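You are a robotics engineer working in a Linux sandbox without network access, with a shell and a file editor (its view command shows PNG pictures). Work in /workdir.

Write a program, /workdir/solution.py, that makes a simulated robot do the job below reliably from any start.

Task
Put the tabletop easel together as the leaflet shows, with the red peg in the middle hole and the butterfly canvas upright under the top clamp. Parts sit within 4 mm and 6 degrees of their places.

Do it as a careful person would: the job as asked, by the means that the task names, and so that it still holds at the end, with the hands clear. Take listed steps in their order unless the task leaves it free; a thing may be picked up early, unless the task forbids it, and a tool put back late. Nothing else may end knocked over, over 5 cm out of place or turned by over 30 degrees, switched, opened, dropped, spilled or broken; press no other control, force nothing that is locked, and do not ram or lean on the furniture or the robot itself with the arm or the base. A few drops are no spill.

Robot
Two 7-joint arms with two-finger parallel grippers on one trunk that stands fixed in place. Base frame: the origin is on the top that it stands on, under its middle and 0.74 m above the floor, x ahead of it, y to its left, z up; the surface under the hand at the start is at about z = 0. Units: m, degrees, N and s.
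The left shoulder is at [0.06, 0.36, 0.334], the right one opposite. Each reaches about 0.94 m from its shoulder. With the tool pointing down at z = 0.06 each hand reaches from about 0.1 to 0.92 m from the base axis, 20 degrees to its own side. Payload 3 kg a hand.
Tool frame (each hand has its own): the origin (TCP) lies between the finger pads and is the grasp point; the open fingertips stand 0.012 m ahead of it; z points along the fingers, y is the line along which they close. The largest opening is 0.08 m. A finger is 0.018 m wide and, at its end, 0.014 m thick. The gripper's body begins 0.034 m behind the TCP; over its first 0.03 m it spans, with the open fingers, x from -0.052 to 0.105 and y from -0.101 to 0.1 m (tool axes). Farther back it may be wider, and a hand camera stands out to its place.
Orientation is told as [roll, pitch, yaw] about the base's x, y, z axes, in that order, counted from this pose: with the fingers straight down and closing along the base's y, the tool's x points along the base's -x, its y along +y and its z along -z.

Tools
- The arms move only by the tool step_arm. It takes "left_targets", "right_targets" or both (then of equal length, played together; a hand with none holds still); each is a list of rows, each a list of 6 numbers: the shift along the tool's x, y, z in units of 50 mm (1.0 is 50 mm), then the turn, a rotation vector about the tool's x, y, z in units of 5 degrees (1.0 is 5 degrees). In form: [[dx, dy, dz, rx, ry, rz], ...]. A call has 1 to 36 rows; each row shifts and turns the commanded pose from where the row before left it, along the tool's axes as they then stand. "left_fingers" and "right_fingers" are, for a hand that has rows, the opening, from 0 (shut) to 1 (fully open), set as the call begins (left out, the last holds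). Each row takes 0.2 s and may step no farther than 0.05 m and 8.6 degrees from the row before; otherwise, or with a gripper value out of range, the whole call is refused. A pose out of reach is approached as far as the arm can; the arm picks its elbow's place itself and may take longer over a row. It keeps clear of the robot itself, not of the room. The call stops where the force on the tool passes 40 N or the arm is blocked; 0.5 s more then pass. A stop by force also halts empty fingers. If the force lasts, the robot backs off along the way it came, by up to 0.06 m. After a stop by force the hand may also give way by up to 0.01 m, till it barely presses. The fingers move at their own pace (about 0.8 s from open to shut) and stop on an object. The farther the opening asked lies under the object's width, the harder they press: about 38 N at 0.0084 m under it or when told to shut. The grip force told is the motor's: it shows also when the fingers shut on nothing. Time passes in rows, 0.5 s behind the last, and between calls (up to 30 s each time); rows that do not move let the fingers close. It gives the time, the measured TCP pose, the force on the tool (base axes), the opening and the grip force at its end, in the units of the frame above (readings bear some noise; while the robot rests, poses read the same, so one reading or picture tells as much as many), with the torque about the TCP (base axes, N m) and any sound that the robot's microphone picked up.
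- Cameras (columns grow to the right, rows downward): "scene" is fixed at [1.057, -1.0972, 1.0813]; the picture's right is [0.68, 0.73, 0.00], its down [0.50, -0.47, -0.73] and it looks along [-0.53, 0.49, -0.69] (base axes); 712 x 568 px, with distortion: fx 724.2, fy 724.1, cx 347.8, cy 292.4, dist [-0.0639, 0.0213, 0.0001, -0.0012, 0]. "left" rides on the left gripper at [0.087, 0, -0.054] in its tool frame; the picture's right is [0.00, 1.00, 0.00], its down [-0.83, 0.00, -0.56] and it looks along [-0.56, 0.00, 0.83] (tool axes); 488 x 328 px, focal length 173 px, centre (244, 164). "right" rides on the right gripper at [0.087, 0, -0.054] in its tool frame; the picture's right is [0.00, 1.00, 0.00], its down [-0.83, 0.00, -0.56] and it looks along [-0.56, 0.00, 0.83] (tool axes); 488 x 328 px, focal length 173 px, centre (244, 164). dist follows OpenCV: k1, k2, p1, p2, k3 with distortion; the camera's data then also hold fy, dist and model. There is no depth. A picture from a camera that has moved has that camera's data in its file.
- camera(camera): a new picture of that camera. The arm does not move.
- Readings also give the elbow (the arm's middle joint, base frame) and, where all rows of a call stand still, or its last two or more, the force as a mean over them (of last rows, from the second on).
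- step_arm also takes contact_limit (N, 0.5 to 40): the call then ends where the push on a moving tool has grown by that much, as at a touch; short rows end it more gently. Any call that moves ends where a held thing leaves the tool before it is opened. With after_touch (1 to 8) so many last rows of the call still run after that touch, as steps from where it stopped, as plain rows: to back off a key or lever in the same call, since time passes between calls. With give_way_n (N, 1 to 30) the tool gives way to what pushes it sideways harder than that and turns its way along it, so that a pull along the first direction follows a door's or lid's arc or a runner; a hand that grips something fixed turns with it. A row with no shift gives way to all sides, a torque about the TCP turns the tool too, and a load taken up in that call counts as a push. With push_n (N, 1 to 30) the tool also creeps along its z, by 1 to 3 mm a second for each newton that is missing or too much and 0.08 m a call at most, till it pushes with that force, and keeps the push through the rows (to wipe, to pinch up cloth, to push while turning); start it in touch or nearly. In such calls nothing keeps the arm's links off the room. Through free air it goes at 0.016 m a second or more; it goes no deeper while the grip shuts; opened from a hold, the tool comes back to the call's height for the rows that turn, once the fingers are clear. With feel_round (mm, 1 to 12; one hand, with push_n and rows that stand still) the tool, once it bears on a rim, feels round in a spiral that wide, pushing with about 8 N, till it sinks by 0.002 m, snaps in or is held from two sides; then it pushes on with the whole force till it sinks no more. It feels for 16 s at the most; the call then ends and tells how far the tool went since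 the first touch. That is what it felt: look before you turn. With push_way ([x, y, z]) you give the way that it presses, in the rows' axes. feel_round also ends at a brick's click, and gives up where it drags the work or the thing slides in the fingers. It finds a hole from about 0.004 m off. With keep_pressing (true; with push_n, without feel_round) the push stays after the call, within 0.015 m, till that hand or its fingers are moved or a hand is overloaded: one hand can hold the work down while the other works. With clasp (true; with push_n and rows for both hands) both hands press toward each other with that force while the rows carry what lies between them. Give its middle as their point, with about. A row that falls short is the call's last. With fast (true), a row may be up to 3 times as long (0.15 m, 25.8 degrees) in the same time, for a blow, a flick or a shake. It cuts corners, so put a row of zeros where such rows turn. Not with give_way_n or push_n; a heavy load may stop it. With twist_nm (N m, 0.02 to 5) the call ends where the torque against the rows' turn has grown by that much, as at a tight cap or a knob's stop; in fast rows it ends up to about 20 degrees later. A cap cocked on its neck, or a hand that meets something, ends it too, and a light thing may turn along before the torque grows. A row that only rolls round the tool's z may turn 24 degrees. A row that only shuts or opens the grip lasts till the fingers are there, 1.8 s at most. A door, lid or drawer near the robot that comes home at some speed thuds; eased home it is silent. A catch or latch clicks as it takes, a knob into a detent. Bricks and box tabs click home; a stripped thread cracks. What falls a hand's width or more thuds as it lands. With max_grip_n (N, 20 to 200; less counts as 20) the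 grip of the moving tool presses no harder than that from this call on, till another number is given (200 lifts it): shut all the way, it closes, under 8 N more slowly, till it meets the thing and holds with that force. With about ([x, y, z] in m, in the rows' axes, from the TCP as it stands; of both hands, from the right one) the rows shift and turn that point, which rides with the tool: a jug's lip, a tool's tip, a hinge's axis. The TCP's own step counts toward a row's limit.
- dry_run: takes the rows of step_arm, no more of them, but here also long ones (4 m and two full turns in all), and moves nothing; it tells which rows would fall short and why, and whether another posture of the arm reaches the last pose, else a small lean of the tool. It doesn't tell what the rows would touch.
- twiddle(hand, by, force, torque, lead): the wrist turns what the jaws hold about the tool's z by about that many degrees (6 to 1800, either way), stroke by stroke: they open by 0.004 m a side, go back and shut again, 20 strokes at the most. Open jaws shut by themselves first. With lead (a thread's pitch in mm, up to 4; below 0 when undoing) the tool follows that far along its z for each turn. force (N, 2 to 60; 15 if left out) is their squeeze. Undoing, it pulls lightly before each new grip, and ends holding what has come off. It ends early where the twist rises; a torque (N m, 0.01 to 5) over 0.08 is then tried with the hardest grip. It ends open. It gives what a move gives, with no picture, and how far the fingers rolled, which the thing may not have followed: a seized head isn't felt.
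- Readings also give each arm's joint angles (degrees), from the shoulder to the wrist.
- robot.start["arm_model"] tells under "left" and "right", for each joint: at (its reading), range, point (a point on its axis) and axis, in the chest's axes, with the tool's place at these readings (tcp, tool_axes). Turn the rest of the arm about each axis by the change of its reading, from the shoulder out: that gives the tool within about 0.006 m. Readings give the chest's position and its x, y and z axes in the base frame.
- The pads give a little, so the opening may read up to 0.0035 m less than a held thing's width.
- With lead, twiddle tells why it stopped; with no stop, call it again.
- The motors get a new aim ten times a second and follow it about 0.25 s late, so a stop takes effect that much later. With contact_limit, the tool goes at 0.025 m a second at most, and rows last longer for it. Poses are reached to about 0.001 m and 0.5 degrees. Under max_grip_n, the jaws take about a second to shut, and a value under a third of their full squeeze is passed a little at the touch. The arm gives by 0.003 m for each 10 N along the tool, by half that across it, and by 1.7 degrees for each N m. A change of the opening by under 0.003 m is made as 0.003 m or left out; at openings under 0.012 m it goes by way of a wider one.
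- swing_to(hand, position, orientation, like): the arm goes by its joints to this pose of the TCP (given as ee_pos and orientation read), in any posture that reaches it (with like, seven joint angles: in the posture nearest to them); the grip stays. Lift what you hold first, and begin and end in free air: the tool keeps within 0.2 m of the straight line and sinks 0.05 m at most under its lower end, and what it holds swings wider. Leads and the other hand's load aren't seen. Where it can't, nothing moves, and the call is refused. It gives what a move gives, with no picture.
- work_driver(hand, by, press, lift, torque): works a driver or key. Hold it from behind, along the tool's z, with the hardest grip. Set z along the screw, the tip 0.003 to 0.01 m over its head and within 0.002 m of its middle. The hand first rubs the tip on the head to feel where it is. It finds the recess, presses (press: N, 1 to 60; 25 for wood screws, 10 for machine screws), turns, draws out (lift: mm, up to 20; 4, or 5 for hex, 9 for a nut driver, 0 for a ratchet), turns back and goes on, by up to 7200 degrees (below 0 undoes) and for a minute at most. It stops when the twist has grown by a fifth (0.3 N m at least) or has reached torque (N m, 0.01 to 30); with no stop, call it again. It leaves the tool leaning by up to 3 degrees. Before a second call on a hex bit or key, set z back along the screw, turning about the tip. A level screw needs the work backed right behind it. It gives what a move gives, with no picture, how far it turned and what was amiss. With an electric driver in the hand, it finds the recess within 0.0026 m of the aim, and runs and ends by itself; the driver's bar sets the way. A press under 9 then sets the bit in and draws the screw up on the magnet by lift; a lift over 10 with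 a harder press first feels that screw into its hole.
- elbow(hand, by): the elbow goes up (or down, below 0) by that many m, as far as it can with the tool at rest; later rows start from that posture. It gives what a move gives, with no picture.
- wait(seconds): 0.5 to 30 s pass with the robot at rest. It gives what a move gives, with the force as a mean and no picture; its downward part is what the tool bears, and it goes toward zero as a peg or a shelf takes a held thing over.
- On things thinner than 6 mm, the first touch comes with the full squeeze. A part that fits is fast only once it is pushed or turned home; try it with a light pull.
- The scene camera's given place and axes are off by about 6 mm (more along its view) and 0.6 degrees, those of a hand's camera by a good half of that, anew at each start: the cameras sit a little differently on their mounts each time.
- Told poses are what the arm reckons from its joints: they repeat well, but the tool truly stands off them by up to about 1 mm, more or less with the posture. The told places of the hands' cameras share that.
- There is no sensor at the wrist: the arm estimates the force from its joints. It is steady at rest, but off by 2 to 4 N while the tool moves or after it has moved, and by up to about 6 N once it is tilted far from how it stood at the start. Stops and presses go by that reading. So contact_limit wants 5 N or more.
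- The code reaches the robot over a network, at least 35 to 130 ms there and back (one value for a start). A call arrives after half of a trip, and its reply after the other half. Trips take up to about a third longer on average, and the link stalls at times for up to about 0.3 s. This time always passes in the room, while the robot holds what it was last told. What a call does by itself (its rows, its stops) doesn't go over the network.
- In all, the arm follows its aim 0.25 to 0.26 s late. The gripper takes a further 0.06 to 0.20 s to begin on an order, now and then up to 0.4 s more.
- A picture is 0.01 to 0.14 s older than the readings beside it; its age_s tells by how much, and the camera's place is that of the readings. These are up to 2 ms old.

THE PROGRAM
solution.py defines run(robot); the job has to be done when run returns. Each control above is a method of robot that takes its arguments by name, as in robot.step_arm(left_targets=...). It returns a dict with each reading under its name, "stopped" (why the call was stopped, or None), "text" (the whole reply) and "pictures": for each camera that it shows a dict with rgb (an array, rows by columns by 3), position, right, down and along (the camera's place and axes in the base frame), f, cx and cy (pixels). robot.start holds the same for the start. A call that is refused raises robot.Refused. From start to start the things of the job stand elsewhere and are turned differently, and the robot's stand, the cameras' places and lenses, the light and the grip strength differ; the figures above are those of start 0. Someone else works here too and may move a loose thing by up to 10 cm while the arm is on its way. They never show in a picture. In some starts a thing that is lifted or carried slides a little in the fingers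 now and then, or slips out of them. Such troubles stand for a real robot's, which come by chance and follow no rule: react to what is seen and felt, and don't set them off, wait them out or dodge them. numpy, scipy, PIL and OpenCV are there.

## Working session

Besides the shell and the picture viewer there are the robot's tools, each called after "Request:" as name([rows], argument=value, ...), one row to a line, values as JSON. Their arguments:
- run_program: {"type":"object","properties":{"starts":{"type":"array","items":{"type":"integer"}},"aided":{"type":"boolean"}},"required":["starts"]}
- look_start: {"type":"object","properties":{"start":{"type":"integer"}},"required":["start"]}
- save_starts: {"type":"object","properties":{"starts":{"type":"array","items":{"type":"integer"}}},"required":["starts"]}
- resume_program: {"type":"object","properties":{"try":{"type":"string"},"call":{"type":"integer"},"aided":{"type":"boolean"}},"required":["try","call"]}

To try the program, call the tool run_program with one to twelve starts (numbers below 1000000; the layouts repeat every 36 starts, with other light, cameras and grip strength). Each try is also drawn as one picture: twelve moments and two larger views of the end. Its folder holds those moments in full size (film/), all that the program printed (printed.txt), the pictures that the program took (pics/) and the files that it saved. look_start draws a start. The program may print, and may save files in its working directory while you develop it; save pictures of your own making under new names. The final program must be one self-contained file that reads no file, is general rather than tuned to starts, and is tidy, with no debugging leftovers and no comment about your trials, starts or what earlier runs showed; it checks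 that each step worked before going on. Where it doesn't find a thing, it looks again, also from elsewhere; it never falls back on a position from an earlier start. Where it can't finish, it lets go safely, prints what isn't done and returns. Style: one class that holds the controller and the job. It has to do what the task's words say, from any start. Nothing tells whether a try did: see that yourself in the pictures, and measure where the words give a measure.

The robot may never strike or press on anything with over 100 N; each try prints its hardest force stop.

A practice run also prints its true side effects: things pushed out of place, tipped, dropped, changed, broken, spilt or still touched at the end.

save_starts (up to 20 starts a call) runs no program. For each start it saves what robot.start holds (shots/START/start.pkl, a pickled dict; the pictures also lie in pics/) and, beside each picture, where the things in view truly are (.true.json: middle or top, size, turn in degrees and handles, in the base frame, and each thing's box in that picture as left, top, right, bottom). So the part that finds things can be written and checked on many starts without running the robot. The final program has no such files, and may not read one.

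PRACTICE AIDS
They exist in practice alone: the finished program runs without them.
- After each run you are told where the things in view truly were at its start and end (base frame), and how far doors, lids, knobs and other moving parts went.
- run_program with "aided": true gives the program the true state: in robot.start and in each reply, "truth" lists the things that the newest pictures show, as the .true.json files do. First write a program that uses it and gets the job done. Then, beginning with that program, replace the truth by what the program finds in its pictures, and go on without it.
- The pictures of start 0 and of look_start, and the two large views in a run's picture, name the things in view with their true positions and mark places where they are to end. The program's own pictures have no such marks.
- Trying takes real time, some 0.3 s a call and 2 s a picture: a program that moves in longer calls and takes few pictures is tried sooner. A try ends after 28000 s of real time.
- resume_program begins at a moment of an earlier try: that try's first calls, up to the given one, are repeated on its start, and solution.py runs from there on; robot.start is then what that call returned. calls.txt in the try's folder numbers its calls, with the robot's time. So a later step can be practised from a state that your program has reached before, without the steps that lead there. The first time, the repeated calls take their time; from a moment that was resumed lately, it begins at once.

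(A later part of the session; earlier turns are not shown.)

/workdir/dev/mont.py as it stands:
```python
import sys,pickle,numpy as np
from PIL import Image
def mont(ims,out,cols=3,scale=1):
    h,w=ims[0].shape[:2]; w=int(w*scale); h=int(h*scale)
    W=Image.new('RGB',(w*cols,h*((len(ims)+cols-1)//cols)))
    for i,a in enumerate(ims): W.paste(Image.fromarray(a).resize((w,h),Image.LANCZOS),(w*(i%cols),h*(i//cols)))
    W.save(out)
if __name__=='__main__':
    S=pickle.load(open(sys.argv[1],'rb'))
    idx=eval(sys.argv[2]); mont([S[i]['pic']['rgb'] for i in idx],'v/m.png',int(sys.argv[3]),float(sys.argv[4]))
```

View /workdir/v/m.png

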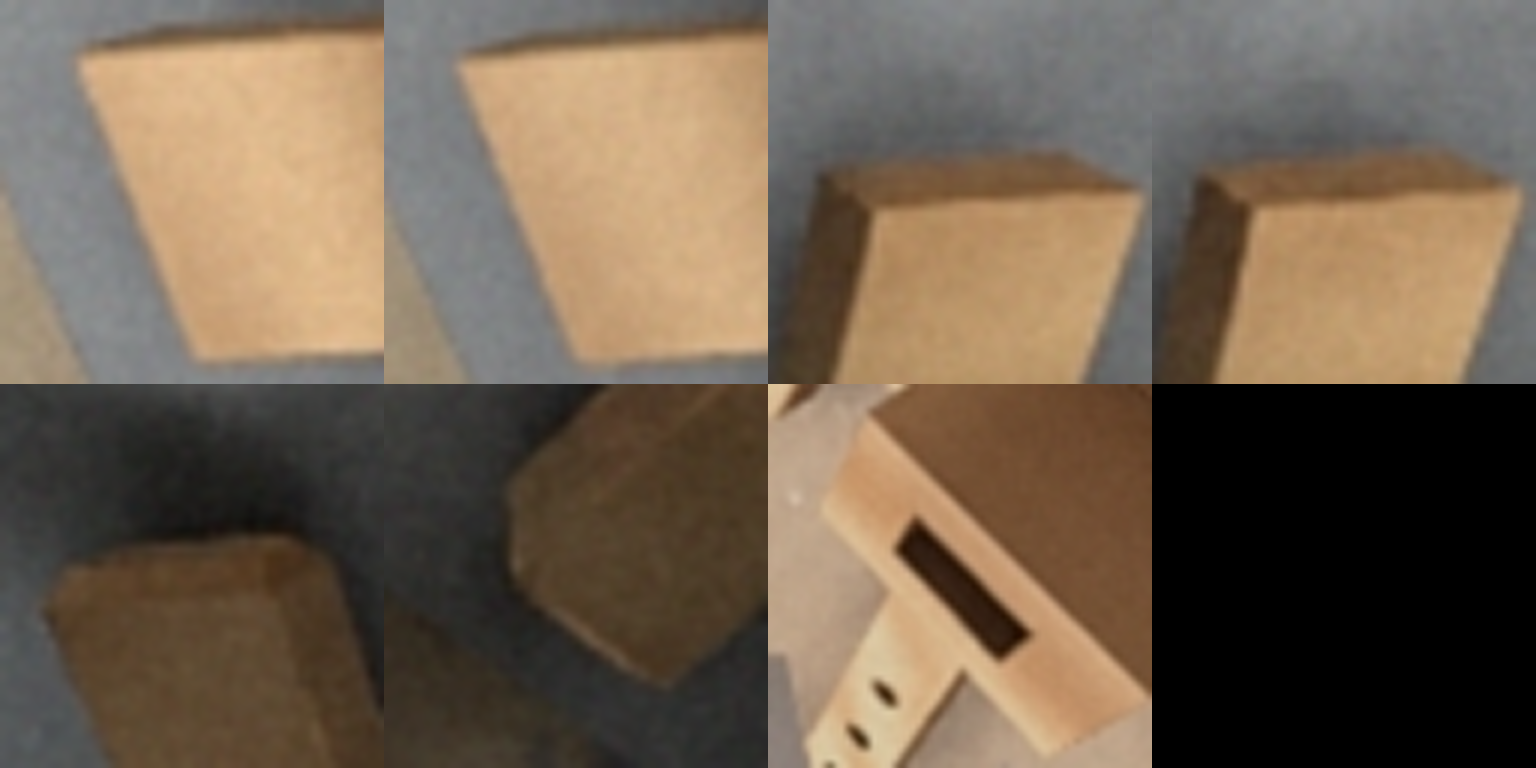

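```bash
cd /workdir; cat dev/easel.py
```

```text
"""Puts the tabletop easel together with the right arm, guided by its hand camera.

Lengths are in mm and angles in degrees. A pose is a 4x4 matrix, and a box is the 4x4 matrix
that maps the cube [-1, 1]^3 onto it. In a part's frame x is its width, -y its front and z up.
"""
import itertools

import cv2
import numpy as np
from numpy.linalg import inv, norm
from scipy.spatial.transform import Rotation


def move(x=0.0, y=0.0, z=0.0):
    pose = np.eye(4)
    pose[:3, 3] = x, y, z
    return pose


def turn(axes, degrees):
    pose = np.eye(4)
    pose[:3, :3] = Rotation.from_euler(axes, degrees, degrees=True).as_matrix()
    return pose


def twist(six):
    """The pose for a shift and a rotation vector."""
    pose = move(*six[:3])
    pose[:3, :3] = Rotation.from_rotvec(six[3:], degrees=True).as_matrix()
    return pose


def untwist(pose):
    return np.r_[pose[:3, 3], Rotation.from_matrix(pose[:3, :3]).as_rotvec(degrees=True)]


def apply(pose, points):
    return np.asarray(points) @ pose[:3, :3].T + pose[:3, 3]


def blocks(*spans):
    """Boxes from spans (x0, x1, y0, y1, z0, z1)."""
    return np.array([move(*np.add(s[::2], s[1::2]) / 2) @ np.diag([*np.abs(np.subtract(s[1::2], s[::2])) / 2, 1])
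                     for s in spans]).reshape(-1, 4, 4)


def collar(half, front, back, low, high):
    """Four boxes round the hole that takes the mast."""
    x, y = 12.4, 8.4
    return blocks((-half, -x, front, back, low, high), (x, half, front, back, low, high),
                  (-x, x, front, -y, low, high), (-x, x, y, back, low, high))


X, Y, Z = np.eye(3)
DOWN = turn('y', 180)
LENS = np.array([87, 0, -54])
STEPS = ('foot', 'mast', 'peg', 'ledge', 'canvas', 'clamp')
SOCKET, SOCKET_DEPTH = move(0, 28.5, 66.2) @ turn('x', -12), 40
MAST, HOLES = 290, (62, 88, 115)
SHAPES = {
    'foot': np.r_[blocks((-87, -63, -95, 95, 0, 18.3), (63, 87, -95, 95, 0, 18.3), (-63, 63, -85.6, -61.3, 0, 16.5),
                         (-63, 63, -11.6, 56.4, 0, 16.5)), SOCKET @ collar(28, -20, 20, -56, 0)],
    'mast': blocks((-12, 12, -8, 8, 0, MAST - 3.5), (-9.5, 9.5, -5.5, 5.5, MAST - 3.5, MAST)),
    'peg': blocks((-6, 6, -18, 0, -6, 6), (-2.5, 2.5, 0, 20, -2.5, 2.5)),
    'ledge': np.r_[collar(24, -36, 19, 0, 18), blocks((-75, -24, -36, -3.8, 0, 18), (24, 75, -36, -3.8, 0, 18),
                                                      (-75, 75, -36, -29.6, 18, 25))],
    'canvas': blocks((-65, 65, -8.5, 8.5, 0, 130)),
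    'clamp': np.r_[collar(26, -36, 19, 0, 18), blocks((-26, 26, -36, -29.6, -7, 0))],
    'board': blocks((-170, 170, -105, 105, 0, 6)),
    'leaflet': move(0, -96, 0) @ turn('x', -19.5) @ blocks((-210, 210, 0, 3, 0, 281)),
}
MIDDLES = {'foot': (0, 0, 10), 'mast': (0, 0, 145), 'peg': (0, -5, 0), 'ledge': (0, -15, 9), 'canvas': (0, 0, 65),
           'clamp': (0, -8.5, 9), 'board': (0, 0, 3), 'leaflet': (0, -96, 0)}
# The rests, rails and cradle on the parts board.
FIXTURES = blocks((-118, -108, -2, 32, 6, 13), (108, 118, -2, 32, 6, 13), (15, 105, 62, 98, 6, 20),
                  (32, 39, -78, -37, 6, 14), (64, 71, -78, -37, 6, 14), (104, 136, -72, -59, 6, 9))
# The table, the trunk, the arms' bases, the parked left hand and the furniture beyond the table.
ROOM = blocks((-500, 1200, -1500, 700, -50, 0), (-22, 22, -22, 22, 0, 1200), (-130, 75, -48, 48, 0, 110),
              (-90, 140, -450, -270, 0, 200), (-90, 140, 270, 450, 0, 450), (400, 680, 50, 450, 520, 900),
              (440, 1000, 100, 700, 0, 200))
HAND = blocks((-20, 20, -102, 102, -50, -36), (-32, 32, -102, 102, -104, -50), (-52, -28, -16, 16, -85, -47))
WRIST = np.r_[blocks((-44, 44, -44, 44, -210, -104), (-35, 35, -95, -44, -160, -110), (28, 85, -10, 10, -100, -70)),
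              move(93, 0, -68.5) @ turn('y', -34) @ blocks((-12, 12, -14, 14, -17, 17))]
# Each part's host, and its place on the host.
PLACES = {'mast': ('foot', SOCKET @ move(z=-SOCKET_DEPTH)), 'peg': ('mast', move(0, -8, HOLES[1])),
          'ledge': ('mast', move(z=HOLES[1] + 8.5)), 'canvas': ('ledge', move(0, -17.5, 18)),
          'clamp': ('mast', move(z=HOLES[1] + 8.5 + 18 + 130))}
# How each thing lies at first, and a mix of red, green and blue in which its top stands out.
RESTS = {'foot': move(), 'board': move(), 'leaflet': move(), 'mast': move(145, 0, 21) @ turn('zy', (-90, -90)),
         'peg': move(z=14.5), 'ledge': move(z=6), 'clamp': move(z=12), 'canvas': move(z=6)}
TINTS = {'peg': (0.6, -0.9, 0.3), 'board': (-1, 0, 1), 'canvas': (0, 0, 1), 'leaflet': (-0.5, 0, 1)}
WOOD = (1, 0, -1)
TABLE_TOP = (100, 560, -900, 80)
# Camera places for the survey, each with the hand's heading and pitch.
OUTLOOKS = (((420, -550, 330), -95, 15), ((350, -580, 380), -10, 20), ((400, -620, 320), 70, 15),
            ((420, -270, 320), 95, 15), ((370, -260, 380), 10, 20), ((420, -120, 330), -55, 15))
SEEDS = np.array([[a, -10, 0, 120, b, 60, c] for a in (-40, 30) for b in (-70, 0, 70) for c in (-150, -45, 60)], float)
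# How far a fit may stray from its guess: three shifts and three turns.
FLAT, LEVEL, LOOSE = (10, 10, 0.5, 0.3, 0.3, 8), (10, 10, 2, 2, 2, 8), (10, 10, 4, 8, 8, 10)
PINCHED = (4, 1.5, 4, 0.7, 6, 0.7)
HOVER = 60


class Easel:
    """The arm's controller, its sight and the job."""

    def __init__(self, robot):
        self.robot = robot
        self.edges = {name: self.outline(name) for name in SHAPES}
        self.mount = np.eye(4)
        self.poses, self.built = {}, []
        self.held = self.in_hand = self.held_width = None
        self.load_arm(robot.start)
        self.read(robot.start)

    # ---- The arm's model

    def load_arm(self, start):
        model = start['arm_model']['right']
        chest = move(*np.multiply(start['chest position'], 1000))
        chest[:3, :3] = np.transpose(start['chest axes'])
        self.zero, self.limits = np.array(model['at']), np.array(model['range'])
        self.pivots = apply(chest, np.multiply(model['point'], 1000))
        self.axes = np.array(model['axis']) @ chest[:3, :3].T
        self.axes /= norm(self.axes, axis=1, keepdims=True)
        self.flange = chest @ move(*np.multiply(model['tcp'], 1000))
        self.flange[:3, :3] = Rotation.from_matrix(chest[:3, :3] @ np.transpose(model['tool_axes'])).as_matrix()

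    def forward(self, postures):
        """Tool poses, joint places and joint axes for rows of joint angles."""
        count = len(postures)
        spins = Rotation.from_rotvec(((postures - self.zero)[..., None] * self.axes).reshape(-1, 3), degrees=True)
        spins = spins.as_matrix().reshape(count, 7, 3, 3)
        link = np.tile(np.eye(4), (count, 1, 1))
        points, axes = np.empty((2, count, 7, 3))
        for i in range(7):
            points[:, i], axes[:, i] = link[:, :3, :3] @ self.pivots[i] + link[:, :3, 3], link[:, :3, :3] @ self.axes[i]
            link[:, :3, :3] = link[:, :3, :3] @ spins[:, i]
            link[:, :3, 3] = points[:, i] - link[:, :3, :3] @ self.pivots[i]
        return link @ self.flange, points, axes

    def strain(self, postures):
        """How awkward postures are, and the slope of that."""
        low = np.maximum(35 - (postures - self.limits[:, 0]), 0)
        high = np.maximum(35 - (self.limits[:, 1] - postures), 0)
        weights = np.array([0.3, 0, 1, 0, 0.4, 0, 0]) / 90 ** 2
        return (((low ** 2 + high ** 2) / 400 + weights * postures ** 2).sum(1),
                2 * ((high - low) / 400 + weights * postures))

    def inverse(self, pose, postures, steps=40):
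        """Easy postures that reach the pose, each found from one of those given, and which of them do reach it."""
        for step in range(steps):
            tools, points, axes = self.forward(postures)
            twists = Rotation.from_matrix(pose[:3, :3] @ tools[:, :3, :3].transpose(0, 2, 1)).as_rotvec()
            error = np.c_[(pose[:3, 3] - tools[:, :3, 3]) / 250, twists]
            jacobian = np.concatenate([np.cross(axes, tools[:, None, :3, 3] - points) / 250, axes], axis=2)
            solver = jacobian @ inv(jacobian.transpose(0, 2, 1) @ jacobian + 0.005 * np.eye(6))
            ease = -np.clip(3 * self.strain(postures)[1], -0.1, 0.1) * (step < steps - 6)
            change = ease + (solver @ (error - (ease[:, None] @ jacobian)[:, 0])[..., None])[..., 0]
            change *= np.minimum(1, 0.4 / (np.abs(change).max(1, keepdims=True) + 1e-9))
            postures = np.clip(postures + np.degrees(change), self.limits[:, 0] + 4, self.limits[:, 1] - 4)
        return postures, np.abs(error).max(1) < 0.003

    # ---- Clearance

    @staticmethod
    def gaps(boxes, others):
        """For each box a lower bound of its distance from the others, by separating axes."""
        a, b = boxes.reshape(-1, 4, 4), others
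        faces = b[:, :3, :3] / norm(b[:, :3, :3], axis=1, keepdims=True)
        apart = (np.abs(np.einsum('ijk,jkl->ijl', a[:, None, :3, 3] - b[:, :3, 3], faces)) - norm(b[:, :3, :3], axis=1)
                 - np.abs(a[:, None, :3, :3].transpose(0, 1, 3, 2) @ faces).sum(2)).max(2)
        i, j = np.nonzero(apart < 30)
        u, v = a[i, :3, :3].transpose(0, 2, 1), b[j, :3, :3].transpose(0, 2, 1)
        axes = np.concatenate([u, v, np.cross(u[:, :, None], v[:, None]).reshape(-1, 9, 3) + 1e-9], axis=1)
        axes /= norm(axes, axis=2, keepdims=True)
        spread = np.abs(axes @ np.concatenate([u, v], axis=1).transpose(0, 2, 1)).sum(2)
        apart[i, j] = (np.abs(axes @ (a[i, :3, 3] - b[j, :3, 3])[..., None])[..., 0] - spread).max(1)
        return apart.min(1).reshape(boxes.shape[:-2])

    @staticmethod
    def fingers(inner, outer):
        """The room that the fingers take between two openings."""
        return blocks(*[(-x, x, side * inner / 2, side * (outer / 2 + thick), low, high) for side in (-1, 1)
                        for x, thick, low, high in ((9, 14, -8, 12), (10, 20, -22, -8), (11, 26, -36, -22))])

    def obstacles(self, without=None):
        boxes = [ROOM] + [pose @ SHAPES[name] for name, pose in self.poses.items() if name not in (without, self.held)]
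        if 'board' in self.poses:
            boxes.append(self.poses['board'] @ FIXTURES)
        return np.concatenate(boxes)

    def arm_gaps(self, postures, obstacles):
        """The clearance of forearm and wrist, taken as a row of balls."""
        points = self.forward(postures)[1]
        centres = np.stack([points[:, 3] + share * (points[:, 4] - points[:, 3]) for share in np.linspace(0, 1, 6)]
                           + [points[:, 6]], axis=1)
        balls = np.tile(np.eye(4), (*centres.shape[:2], 1, 1))
        balls[..., :3, 3] = centres
        behind = points[:, 3, 0] + 130
        return np.minimum((self.gaps(balls, obstacles) - (70, 65, 65, 75, 85, 85, 55)).min(1), behind)

    def posture(self, poses, obstacles, seeds=SEEDS):
        """The cost of following the poses in turn, and the best posture to begin in."""
        first = postures = seeds
        cost = np.zeros(len(seeds))
        for index, pose in enumerate(poses):
            before = postures
            postures, reached = self.inverse(pose, before, 20 if index else 40)
            if index:
                reached &= np.abs(postures - before).max(1) < 70
            else:
                first = postures
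            cost += np.where(reached, self.strain(postures)[0], np.inf) / len(poses)
            cost += np.where(self.arm_gaps(postures, obstacles) > 5, 0, np.inf)
            if np.isinf(cost).all():
                break
        cost += 0.1 * (((first - self.joints) / 90) ** 2).sum(1)
        return cost.min(), first[cost.argmin()]

    # ---- Motion

    def read(self, reply):
        self.tool = move(*np.multiply(reply['right_ee_pos'], 1000)) @ turn('xyz', reply['right_orientation']) @ DOWN
        self.joints = np.array(reply['right_joint angles'])
        self.opening = reply['right_grip_width'] * 1000

    def command(self, control, **arguments):
        """Runs a control, and tells whether it was stopped."""
        reply = control(**arguments)
        self.read(reply)
        if self.held and self.opening < self.held_width - 5:
            name, self.held = self.held, None
            self.poses.pop(name)
            raise RuntimeError(f'the {name} slipped out of the fingers')
        return bool(reply['stopped'])

    def swing(self, hand, pose, posture):
        angles = Rotation.from_matrix((pose @ DOWN)[:3, :3]).as_euler('xyz', degrees=True)
        if self.command(self.robot.swing_to, hand=hand, position=(pose[:3, 3] / 1000).tolist(),
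                        orientation=angles.tolist(), like=[float(angle) for angle in posture]):
            raise RuntimeError(f'the {hand} arm was stopped on its way')

    def slide(self, goal, step=20.0, touch=None):
        """Moves the tool straight to the goal, so many mm a row, and tells whether it was stopped."""
        way = untwist(inv(self.tool) @ goal)
        count = int(max(norm(way[:3]) / step, norm(way[3:]) / 6)) + 1
        rows = [np.r_[way[:3] @ twist(way * k / count)[:3, :3] / 50, way[3:] / 5] / count for k in range(count)]
        guard = {'contact_limit': touch} if touch else {}
        return any(self.command(self.robot.step_arm, right_targets=np.array(rows[k:k + 36]).tolist(), **guard)
                   for k in range(0, count, 36))

    def settle(self, goal, point):
        """Moves to the goal, and corrects till a point that rides with the tool is where it should be."""
        for _ in range(4):
            if self.slide(goal, 10, touch=8):
                raise RuntimeError('the hand met something')
            if norm(apply(self.tool, point) - apply(goal, point)) < 0.5:
                return

    def jaws(self, opening):
        self.command(self.robot.step_arm, right_targets=[[0] * 6], right_fingers=min(opening / 80, 1.0))

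    def hand_gaps(self, tools, obstacles):
        """The clearance of the hand and its load at each tool pose."""
        body = [HAND, WRIST, self.fingers(self.opening, self.opening)]
        if self.held:
            body.append(self.in_hand @ SHAPES[self.held])
        return self.gaps(np.array(tools)[:, None] @ np.concatenate(body), obstacles).min(1)

    def open_air(self, pose, obstacles):
        """The lowest pose straight above this one where the hand and its load have room to swing."""
        poses = [move(z=rise) @ pose for rise in range(0, 220, 10)]
        gaps = self.hand_gaps(poses, obstacles)
        passable = np.minimum.accumulate(gaps) > min(gaps[0], 4) - 1
        return poses[np.argmax(np.minimum(gaps, 25) * passable)]

    def route(self, ends, obstacles):
        """Postures that lead clear of everything from one posture to another, by a detour if need be."""
        random = np.random.default_rng(0)
        best = (-np.inf, None)
        for trial in range(80):
            stops = list(ends)
            for share in ((0.5,), (0.05, 0.95), (0.3,), (0.7,))[trial % 4] if trial else ():
                between = ends[:1] + share * (ends[1] - ends[0])
                shift = random.uniform((-40, -120, 30), (160, 120, 260)) * min(1, 0.2 + trial / 20)
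< truncated lines 288-467 >
...m(slope, axis=0) + 6)
                seen = seen + weight.reshape(tint.shape)
            slopes[level] = [cv2.GaussianBlur(np.float32(part / (seen + 0.05)), (0, 0), 0.8) for part in total]
        rows, columns, found = len(xs) - 2 * pad, len(ys) - 2 * pad, []
        for yaw in np.arange(0, 360, np.clip(200 / pad, 2.5, 15)):
            spin, score = turn('z', yaw)[:2, :2].T, np.zeros((rows, columns), np.float32)
            cells = np.round(points[:, :2] @ spin / cell).astype(int) + pad
            for (i, j), normal, level in zip(cells, np.float32(outward @ spin), levels):
                for share, slope in zip(normal, slopes[level]):
                    score -= share * slope[i:i + rows, j:j + columns]
            for _ in range(2):
                i, j = np.unravel_index(score.argmax(), score.shape)
                found.append((score[i, j], xs[i + pad], ys[j + pad], yaw))
                score[max(i - 6, 0):i + 7, max(j - 6, 0):j + 7] = -1e3
        best = []
        for _, x, y, yaw in sorted(found, reverse=True):
            if all(np.hypot(x - u, y - v) > 12 or abs((yaw - w + 180) % 360 - 180) > 25 for u, v, w in best):
                best.append((x, y, yaw))
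                if len(best) == count:
                    break
        return [move(x, y) @ turn('z', yaw) @ rest for x, y, yaw in best]

    def marks(self, views, name, pose):
        """From 0 to 1, how well the colours fit: the mast's dark holes, the peg's red head, the canvas's painted front."""
        if name not in ('mast', 'peg', 'canvas'):
            return 1.0
        shares = []
        for view in views:
            eye = apply(inv(pose), (view['camera'] @ self.mount)[:3, 3])
            if name == 'mast':
                points = np.array([(0, 8 * np.sign(eye[1]), z + beside) for beside in (0, 12) for z in HOLES])
            elif name == 'peg':
                points = np.array([(0, y, 0) for y in (-12, -9, -6)])
            else:
                points = np.array([(x, -8.5, z) for x in (-50, -25, 25, 50) for z in (25, 115)])
            pixels, _, inside = self.project(view, apply(pose, points))
            if inside.all() and (name != 'canvas' or eye[1] < -0.2 * norm(eye)):
                red, green, blue = self.colours(view, pixels[None])[0].T
                shares.append(np.mean(red[:3] < 0.7 * red[3:] if name == 'mast' else
                                      red + blue > 2.5 * green if name == 'peg' else green > red))
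        return max(shares, default=0.0)

    def search(self, views, name, area):
        """Finds a thing on the table, and tells whether it did."""
        self.poses.pop(name, None)
        options = []
        for guess in self.sweep(views, name, RESTS[name], area, 6):
            for start in [guess, guess @ turn('z', 180)][:1 + (name == 'canvas')]:
                poses, support = self.fit(views, [self.lying(name, start)], (4, 3, 2, 1.5))
                options.append((support[name] * (0.6 + 0.4 * self.marks(views, name, poses[name])), poses[name]))
        support, pose = max(options, key=lambda option: option[0])
        if support > 0.4:
            self.poses[name] = pose
        return support > 0.4

    @staticmethod
    def outlook(place, heading, pitch):
        return move(*place) @ turn('yz', (pitch, heading)) @ DOWN @ move(*-LENS)

    def survey(self):
        """Looks over the table from six sides, finds everything and measures how the camera sits."""
        views = []
        for outlook in OUTLOOKS:
            self.travel(self.outlook(*outlook))
            views.append(self.look())
        groups = [self.lying(name, self.sweep(views, name, RESTS[name], TABLE_TOP, 1)[0]) for name in ('board', 'foot')]
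        self.poses = self.fit(views, groups, (8, 6, 4, 3, 2, 1.5), calibrate=True)[0]
        self.poses['leaflet'] = self.sweep(views, 'leaflet', RESTS['leaflet'], (-150, 250, -950, -500), 1)[0]
        for name in ('canvas', 'mast', 'ledge', 'clamp', 'peg'):
            self.search(views, name, TABLE_TOP)
        groups = [self.lying(name, pose) for name, pose in self.poses.items() if name != 'leaflet']
        self.poses.update(self.fit(views, groups, (2, 1.5), calibrate=True)[0])
        if apply(inv(self.poses['board']), self.poses['canvas'][:3, 3])[1] < 0:
            self.poses['board'] = self.poses['board'] @ turn('z', 180)

    # ---- Planning

    @staticmethod
    def grips(name):
        """Ways to hold a part: a cost, the tool's pose in the part's frame, and the width held."""
        def grip(point, into, ahead, tilt):
            pose = move(*point)
            pose[:3, :3] = np.c_[ahead, np.cross(into, ahead), into]
            return pose @ turn('y', tilt)

        if name == 'foot':
            return [(abs(tilt - 10) / 60, SOCKET @ grip((0, 0, -12), -Z, ahead, tilt), 56 if ahead[1] else 40)
                    for ahead in (X, -X, Y, -Y) for tilt in (-30, -12, 0, 12, 30, 45)]
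        if name == 'mast':
            return [(abs(tilt - 52) / 10 + abs(z - 276) / 20, grip(z * Z + 2 * up, -up, -Z, tilt), 24 if up[1] else 16)
                    for up in (X, -X, Y, -Y) for z in (276, 280, 262) for tilt in (52, 45, 35)]
        if name == 'peg':
            return [(abs(tilt + 20) / 5 + height - 8, grip((0, -18, height), -Z, -Y, tilt), 17)
                    for tilt in (-25, -20, -15) for height in (8, 9)]
        if name == 'ledge':
            return [(abs(tilt - 45) / 10 + abs(x - 62) / 10 + (z - 17) / 3, grip((side * x, -19.9, z), -Z, -side * X, tilt), 32.2)
                    for side in (-1, 1) for x in (56, 62, 68, 74) for tilt in (45, 38, 30) for z in (17, 20)]
        if name == 'canvas':
            return [(abs(tilt - 42) / 10, grip((side * 54, 0, 122), -Z, -side * X, tilt), 17)
                    for side in (-1, 1) for tilt in (50, 42, 34, 25)]
        return [(abs(tilt - 32) / 15 + (z - 17) / 3, grip((0, -8.5, z) - back * ahead, -Z, ahead, tilt), 52 if ahead[1] else 55)
                for ahead in (X, -X, Y, -Y) for tilt in (42, 32, 20, 8) for back in (4, 12) for z in (17, 20)]

    def goals(self, name):
        """Where a part is to go: a cost and a pose for each way round that will do."""
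        if name == 'foot':
            return [(0, move(self.poses['board'][0, 3] + 40, -690) @ turn('z', -170))]
        host, place = PLACES[name]
        goal = self.poses[host] @ place
        if name == 'mast':
            return [(0, goal), (5, goal @ turn('z', 180))]
        if name == 'peg':
            return [(abs(roll) / 60, goal @ turn('y', roll)) for roll in (-40, 40, -55, 55)]
        return [(0, goal)]

    def approach(self, name, goal, grip):
        """A part's poses on its way home: in sight of its host, at the entry, and in place."""
        ahead = grip[:3, 0] * (1, 1, 0) / norm(grip[:2, 0])
        if name == 'foot':
            offsets = (0, 0, 20), (0, 0, 10)
        elif name == 'mast':
            offsets = 45 * np.sign(grip[:3, 0]) * np.round(np.abs(ahead)) + (0, 0, SOCKET_DEPTH + 30), (0, 0, SOCKET_DEPTH + 4)
        elif name == 'peg':
            offsets = (0, -42, -12), (0, -23, 0)
        elif name == 'canvas':
            offsets = (0, -45, 25), (0, -1, 12)
        else:
            rise = MAST - PLACES[name][1][2, 3]
            offsets = (0, -40, rise + 25), (0, 0, rise + 4)
        return [goal @ move(*offset) for offset in offsets] + [goal]

    def tightness(self, tools, boxes, obstacles):
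        """A cost that grows as the hand comes near things; the fingertips may come nearer than the rest."""
        gaps = self.gaps(np.array(tools)[:, None] @ np.r_[boxes, HAND, WRIST], obstacles).min(0)
        tips, rest = gaps[:len(boxes)].min(), gaps[len(boxes):].min()
        return np.inf if tips < -1.5 or rest < 1 else 3 / (tips + 2) + 6 / rest

    def plan_placing(self, name, grip, width):
        """The cheapest way to put a part in place with this grip: the cost, which goal, and the posture to begin in."""
        obstacles = self.obstacles(name)
        best = (np.inf, None, None)
        for index, (cost, goal) in enumerate(self.goals(name)):
            tools = [pose @ grip for pose in self.approach(name, goal, grip)]
            tools.append(tools[-1] @ move(z=-HOVER))
            between = tools[1] @ twist(untwist(inv(tools[1]) @ tools[2]) / 2)
            cost += self.tightness(tools + [between], self.fingers(width, width + 14), obstacles)
            if cost < best[0]:
                strain, posture = self.posture(tools, obstacles)
                best = min(best, (cost + strain, index, posture), key=lambda option: option[0])
        return best

    def plan_grasp(self, name):
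        """The best grip for taking a part and putting it in place: the grip, its width, the opening and a posture."""
        obstacles, options = self.obstacles(name), []
        for (cost, grip, width), spare in itertools.product(self.grips(name), (22, 12)):
            tools = [move(z=rise) @ self.poses[name] @ grip for rise in (HOVER, 40, 20, 8, 0)]
            cost += self.tightness(tools, self.fingers(width, width + spare), obstacles) + 10 / spare
            options.append((cost, grip, width, width + spare, [tools[0], tools[-1]]))
        best = (np.inf,)
        for cost, grip, width, opening, tools in sorted(options, key=lambda option: option[0]):
            if cost + 1 >= best[0]:
                break
            strain, posture = self.posture(tools, obstacles)
            if cost + strain < best[0]:
                cost += strain + self.plan_placing(name, grip, width)[0]
                best = min(best, (cost, grip, width, opening, posture), key=lambda option: option[0])
        if np.isinf(best[0]):
            raise RuntimeError(f'the {name} lies where it cannot be gripped')
        return best[1:]

    # ---- The job

    def find(self, name):
        """Looks for a thing from above, first round where it was last seen and then over the whole table."""
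        if name in self.poses:
            x, y, _ = apply(self.poses.pop(name), MIDDLES[name])
        near = [((np.clip(x, 350, 480), y + side * 50, 330), -side * 45, 15) for side in (-1, 1)]
        views = []
        for outlooks in (near, OUTLOOKS):
            for outlook in outlooks:
                self.travel(self.outlook(*outlook))
                views.append(self.look())
            if self.search(views, name, TABLE_TOP):
                return
        raise RuntimeError(f'the {name} is not to be found')

    def take(self, name):
        """Grips a part and lifts it, looking again on the way down in case it has been moved."""
        grip, width, opening, posture = self.plan_grasp(name)
        self.jaws(opening)
        self.travel(move(z=HOVER) @ self.poses[name] @ grip, posture)
        views = []
        for rise in (25, 0, None):
            views.append(self.look())
            poses, support = self.fit(views[-1:], [self.lying(name, self.poses[name])])
            shift = norm(apply(poses[name], MIDDLES[name]) - apply(self.poses[name], MIDDLES[name]))
            if support[name] < 0.35 or shift > 8:
                raise RuntimeError(f'the {name} is not where it was')
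            self.poses.update(self.fit(views, [self.lying(name, poses[name])], (2.5, 1.5))[0])
            if rise is not None and self.slide(move(z=rise) @ self.poses[name] @ grip, 4, touch=6):
                raise RuntimeError(f'the fingers met something on their way to the {name}')
        self.jaws(0)
        if not -4.5 < self.opening - width < 2:
            raise RuntimeError(f'the fingers did not close on the {name}')
        off = untwist(inv(self.poses[name] @ grip) @ self.tool) * (1, 0, 1, 0, 1, 0)
        self.held, self.held_width, self.in_hand = name, self.opening, inv(grip @ twist(off))
        if self.slide(move(z=20 if name == 'foot' else HOVER) @ self.tool, 10):
            raise RuntimeError(f'the {name} does not come free')

    def sight(self, name):
        """Measures the held part and its host in one picture."""
        host, view = PLACES[name][0], self.look()
        self.poses[name] = self.tool @ self.in_hand
        easel = {part: self.poses[part] for part in self.built}
        poses, support = self.fit([view], [(easel, move(*easel['foot'][:3, 3]), (5, 5, 2, 0.3, 0.3, 3)),
                                           ({name: self.poses[name]}, self.tool, PINCHED)])
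        self.poses.update(poses)
        if host != 'foot':
            upper = {part: poses[part] for part in self.built[1:]}
            poses, support = self.fit([view], [(upper, poses['foot'] @ SOCKET @ move(z=-20), (1, 1, 1, 1, 1, 1))], (4, 2.5, 1.5))
            self.poses.update(poses)
        self.in_hand = inv(self.tool) @ self.poses[name]

    def put(self, name):
        """Brings the held part to its place and lets go."""
        cost, index, posture = self.plan_placing(name, inv(self.in_hand), self.held_width)
        if np.isinf(cost):
            raise RuntimeError(f'the {name} cannot reach its place as it is held')

        def course():
            grip = inv(self.in_hand)
            return [pose @ grip for pose in self.approach(name, self.goals(name)[index][1], grip)]

        self.travel(course()[0], posture)
        if name != 'foot':
            self.sight(name)
        _, entry, home = course()
        point = apply(self.in_hand, (0, 20, 0) if name == 'peg' else (0, 0, 0))
        self.settle(entry, point)
        self.probe('entry')
        way = home[:3, 3] - entry[:3, 3]
        length = norm(way)
        for depth, step in ((min(14, length - 4), 1.5), (length - 4, 5), (length + (2 if name in ('foot', 'mast') else -0.5), 1)):
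            stopped = self.slide(move(*way * depth / length) @ entry, step, touch=5)
            self.probe(f'depth {depth:.0f}/{length:.0f} at {(self.tool[:3, 3] - entry[:3, 3]) @ way / length:.1f} {stopped}')
            if stopped:
                break
        self.poses[name] = self.tool @ self.in_hand
        self.held = None
        self.jaws(self.opening + 16)
        self.slide(self.tool @ move(z=-HOVER), 10)
        self.built.append(name)
        self.check(name)

    def check(self, name):
        view = self.look()
        poses, support = self.fit([view], [({name: self.poses[name]}, self.poses[name], (3, 3, 3, 2, 2, 2))])
        self.poses.update(poses)

    def probe(self, text):
        pass

    def run(self):
        self.swing('left', move(550, 170, 550) @ DOWN, (22, 0, 0, 85, 0, 95, 22))
        self.survey()
        for name in STEPS:
            for attempt in range(3):
                try:
                    self.take(name)
                    break
                except RuntimeError as trouble:
                    print(trouble)
                    self.held = None
                    self.jaws(self.opening + 10)
                    self.slide(move(z=HOVER) @ self.tool)
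                    self.find(name)
            self.put(name)


def run(robot):
    Easel(robot).run()
```

```bash
cd /workdir; cat dev/log.py; echo ------; cat dev/show.py; echo ------; cat dev/off.py; echo -----; cat dev/plan.py; ls runs; cat runs/009_start37/calls.txt | head -80
```

```text
import pickle, time, traceback, sys
np.set_printoptions(suppress=True, linewidth=200, precision=1)
class Logged(Easel):
    def __init__(s, robot):
        s.L = []; s.notes = []; s.reply = robot.start; s.stage = 'start'; s.t0 = time.process_time(); s.nview = 0
        super().__init__(robot)
    def note(s, *a):
        s.notes.append(f'[{s.reply.get("clock", 0):.0f} {s.stage}] ' + ' '.join(map(str, a)))
    def read(s, reply):
        s.reply = reply; super().read(reply)
        if reply.get('stopped'): s.note('STOP', reply['stopped'], reply['right_wrist_force'])
    def look(s):
        cam = s.robot.camera
        got = {}
        class R:
            def camera(_, **k):
                got.update(cam(**k)); return got
        robot, s.robot = s.robot, R()
        try: v = super().look()
        finally: s.robot = robot
        v['id'] = len(s.L)
        s.L.append(dict(pic=got['pictures']['right'], truth=got.get('truth'), stage=s.stage, tool=s.tool, opening=s.opening, mount=s.mount, before=dict(s.poses), held=s.held, in_hand=s.in_hand, built=list(s.built),
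                        read={k: x for k, x in s.reply.items() if k not in ('pictures', 'arm_model', 'truth')}))
        return v
    def fit(s, views, groups, *a, **k):
        poses, sup = super().fit(views, groups, *a, **k)
        if s.stage != 'survey' and not s.stage.startswith('find'):
            s.L[views[-1]['id']].setdefault('after', {}).update(poses)
            if not getattr(s, 'quiet', 0):
                s.note('fit v', [v['id'] for v in views], *[f'{n} {sup[n]:.2f} {untwist(inv(g[1]) @ poses[n] @ inv(g[0][n]) @ g[1])}' for g in groups for n in g[0]])
        return poses, sup
    def slide(s, goal, *a, **k):
        r = super().slide(goal, *a, **k)
        s.note('slide', a, k, 'err', untwist(inv(goal) @ s.tool), 'F', s.reply['right_wrist_force'], 'w', round(s.opening, 1), 'q', s.joints.round().astype(int), 'STOPPED' if r else '')
        return r
    def swing(s, hand, pose, posture):
        super().swing(hand, pose, posture)
        if hand == 'right' and np.abs(s.joints - posture).max() > 6: s.note('swing off', np.round(posture), s.joints.round())
    def probe(s, text):
        s.note(text)
        if text == 'entry': s.look()
    def plan_grasp(s, name):
        r = super().plan_grasp(name); s.note('grip', untwist(r[0]).round(), r[1], r[2], r[3].round()); return r
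    def rel(s):
        return {n: untwist(inv(s.poses[h] @ P) @ s.poses[n]) for n, (h, P) in PLACES.items() if n in s.built and n in s.poses}
def _wrap(m):
    def f(s, *a, **k):
        old, s.stage = s.stage, m + (' ' + a[0] if a and isinstance(a[0], str) else '')
        try: return getattr(Easel, m)(s, *a, **k)
        except RuntimeError as e: s.note('TROUBLE', e); raise
        finally:
            if m == 'check': s.note('rel', s.rel().get(a[0]))
            if m == 'survey': s.note('mount', untwist(s.mount).round(2))
            s.stage = old
    setattr(Logged, m, f)
for _m in ('survey', 'find', 'take', 'put', 'sight', 'check'): _wrap(_m)
def run(robot):
    E = Logged(robot)
    try: E.run()
    except Exception: print(traceback.format_exc()[-600:])
    finally:
        pickle.dump(dict(L=E.L, poses=E.poses, mount=E.mount, start={k: v for k, v in robot.start.items() if k != 'pictures'}), open('log.pkl', 'wb'))
        open('notes.txt', 'w').write('\n'.join(E.notes) + '\n')
        print('built', len(E.built), 'cpu', round(time.process_time() - E.t0))
------
from off import *
from mont import mont
def load(run):
    D=pickle.load(open(f'runs/{run}/log.pkl','rb')); R=Fake(D['start']); E=Easel(R); R.E=E
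    def view(i):
        x=D['L'][i]; R.shots=[x]; E.mount=x['mount'] if x['stage']!='survey' else D['mount']; E.poses=dict(x['before']); E.held=x['held']; E.in_hand=x['in_hand']; E.built=list(x['built'])
        v=E.look(); v['rgb']=x['pic']['rgb']; return v
    return D,E,view
def draw(E,v,poses,scale=2):
    im=cv2.resize(v['rgb'],None,fx=scale,fy=scale,interpolation=cv2.INTER_CUBIC)
    if not poses: return im
    boxes=np.concatenate([T@SHAPES[n] for n,T in poses.items()])
    for n,T in poses.items():
        e=E.visible(v,n,T,boxes)
        if len(e):
            for u,w in np.round((E.project(v,apply(T,e[:,0]))[0]+.5)*scale-.5).astype(int): im[w:w+1+(scale>2),u:u+2]=(0,0,255)
    return im
if __name__=='__main__':
    D,E,view=load(sys.argv[1]); ims=[]; sc=float(sys.argv[4]); crop=eval(sys.argv[5]) if len(sys.argv)>5 else None
    for i in eval(sys.argv[2]):
        v=view(i); x=D['L'][i]; P={**x['before'],**({x['held']:x['tool']@x['in_hand']} if x['held'] else {}),**x.get('after',{})}; P.pop('leaflet',None)
        im=draw(E,v,P,sc)
        if crop: im=im[int(crop[2]*sc):int(crop[3]*sc),int(crop[0]*sc):int(crop[1]*sc)]
        im=np.ascontiguousarray(im); cv2.putText(im,f"{i} {x['stage']}",(4,16),0,.55,(255,0,0),2); ims.append(im)
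    mont(ims,'v/m.png',int(sys.argv[3]),1)
------
import sys,pickle,time,json; sys.path.insert(0,'/workdir/dev')
import easel
from easel import *
np.set_printoptions(suppress=True,linewidth=200,precision=1)
NAMES = {'foot': 'easel foot', 'mast': 'easel mast', 'peg': 'ledge peg', 'ledge': 'canvas ledge', 'canvas': 'butterfly canvas', 'clamp': 'top clamp', 'board': 'easel parts board', 'leaflet': 'easel leaflet'}
MID = {'foot': (0, 0, 35), 'mast': (0, 0, 145), 'peg': (0, 1, 0), 'ledge': (0, -8.5, 12.5), 'canvas': (0, 0, 65), 'clamp': (0, -8.5, 5.5), 'board': (0, 0, 10), 'leaflet': (0, 0, 133)}
def err(name, pose, truth):
    t = [x for x in truth if x['name'] == NAMES[name]]
    if not t: return np.full(4, np.nan)
    yaw = np.degrees(np.arctan2(pose[1, 0], pose[0, 0]))
    return np.r_[apply(pose, np.array(MID[name])) - np.multiply(t[0]['centre'], 1000), (yaw - t[0]['yaw'] + 180) % 360 - 180]
class Fake:
    def __init__(s,start,shots=()): s.start=start; s.shots=list(shots)
    def camera(s,camera):
        x=s.shots.pop(0); s.E.read(x['read']); return dict(pictures={'right':x['pic']})
def surveyed(path):
    D=pickle.load(open(path,'rb')); R=Fake(D['start'],D['shots']); E=Easel(R); R.E=E
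    E.travel=lambda *a,**k:None
    look=E.look
    E.survey(); del E.travel
    return E,sum([x['truth'] or [] for x in D['shots']],[])
if __name__=='__main__':
    out={}
    for s in range(36,48):
        t=time.time(); E,truth=surveyed(f'runs/007_start{s}/survey.pkl')
        print(s,round(time.time()-t,1),*[f'{n[:3]}{err(n,T,truth).round()}' for n,T in E.poses.items()])
        out[s]=E.poses
    pickle.dump(out,open('dev/poses.pkl','wb'))
-----
from off import *
import glob
POS=pickle.load(open('dev/poses.pkl','rb'))
def layout(s):
    st=pickle.load(open(f'shots/{s}/start.pkl','rb')); E=Easel(Fake(st))
    if s+36 in POS: E.poses=dict(POS[s+36]); return E
    truth=[]
    for f in glob.glob(f'shots/{s}/pics/*.true.json'):
        d=json.load(open(f)); truth+=d if isinstance(d,list) else d['things']
    T={x['name']:x for x in truth}
    def mk(n):
        t=T[NAMES[n]]; R=turn('z',t['yaw'])@(turn('x',90)@turn('y',0) if 0 else np.eye(4))
        if n=='mast': R=turn('z',t['yaw']-90)@RESTS['mast']; R[:3,3]=0
        return move(*np.multiply(t['centre'],1000))@R@move(*-np.array(MID[n]))
    for n in NAMES:
        if NAMES[n] in T: E.poses[n]=mk(n)
    if 'board' not in E.poses:
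        E.poses['board']=E.poses['mast']@inv(RESTS['mast'])@turn('z',180)@move(0,-15,0)
    B=E.poses['board']
    for n,P in dict(peg=move(120,-56,14.5),canvas=move(60,80,6),clamp=move(51,-54,14),ledge=move(-80,-55,6),leaflet=move(-500,260,0)).items():
        if n not in E.poses: E.poses[n]=B@P; print('(no',n,')',end='')
    if 'foot' not in E.poses: E.poses['foot']=B@move(-380,0,0); print('(no foot)',end='')
    return E
def run_plan(E,names=STEPS,verbose=False):
    out=[]
    for n in STEPS:
        if n in names:
            try:
                g,w,o,q=E.plan_grasp(n); c=E.last_cost; pc,i,q2=E.plan_placing(n,g,w)
                out.append(f'{n[:3]} {c:4.1f}/{pc:3.1f}')
                if verbose: print(n,round(c,1),round(pc,1),i,untwist(g).round(),o,q.round(),q2.round())
            except RuntimeError as e: out.append(f'{n[:3]} --------')
        E.poses[n]=E.goals(n)[0][1]
    return out
if __name__=='__main__':
    easel.STATION[:]=-690,-170
    for s in range(36): print(s,*run_plan(layout(s)))
003_start20
004_start20
005_start27
006_start32
007_start36
007_start37
007_start38
007_start39
007_start40
007_start41
007_start42
007_start43
007_start44
007_start45
007_start46
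007_start47
008_start37
009_start37
1 1.8 s swing_to
2 3.4 s swing_to
3 5.0 s swing_to
4 5.0 s camera
5 6.8 s swing_to
6 8.3 s swing_to
7 8.4 s camera
8 9.9 s swing_to
9 11.4 s swing_to
10 11.4 s camera
11 13.4 s swing_to
12 13.4 s camera
13 14.9 s swing_to
14 16.4 s swing_to
15 16.5 s camera
16 18.0 s swing_to
17 19.4 s swing_to
18 19.5 s camera
19 25.1 s step_arm
20 26.8 s swing_to
21 28.7 s swing_to
22 28.7 s camera
23 31.1 s step_arm
24 31.2 s camera
25 33.3 s step_arm
26 33.4 s camera
27 35.1 s step_arm
28 36.3 s step_arm
29 37.1 s step_arm
30 38.0 s swing_to
31 40.5 s swing_to
32 42.3 s swing_to
33 43.3 s step_arm
34 44.3 s step_arm
35 45.1 s step_arm
36 45.8 s step_arm
37 46.8 s step_arm
38 46.8 s camera
39 48.4 s step_arm
40 49.2 s step_arm
41 51.3 s step_arm
42 52.5 s step_arm
43 54.4 s step_arm
44 54.5 s camera
45 55.8 s step_arm
46 58.0 s swing_to
47 59.6 s swing_to
48 61.1 s swing_to
49 65.3 s step_arm
50 65.4 s camera
51 67.8 s step_arm
52 67.9 s camera
53 69.9 s step_arm
54 69.9 s camera
55 71.1 s step_arm
56 73.1 s step_arm
57 74.3 s step_arm
58 76.2 s swing_to
59 78.2 s swing_to
60 80.1 s swing_to
61 82.1 s swing_to
62 83.8 s swing_to
63 83.9 s camera
64 86.5 s step_arm
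65 87.2 s step_arm
66 88.0 s step_arm
67 88.8 s step_arm
68 88.8 s camera
69 90.2 s step_arm
70 91.1 s step_arm
71 93.1 s step_arm
72 93.2 s camera
73 95.2 s step_arm
74 96.5 s swing_to
75 98.4 s swing_to
76 100.4 s swing_to
77 101.5 s swing_to
78 101.5 s camera
79 103.9 s step_arm
80 104.0 s camera
```

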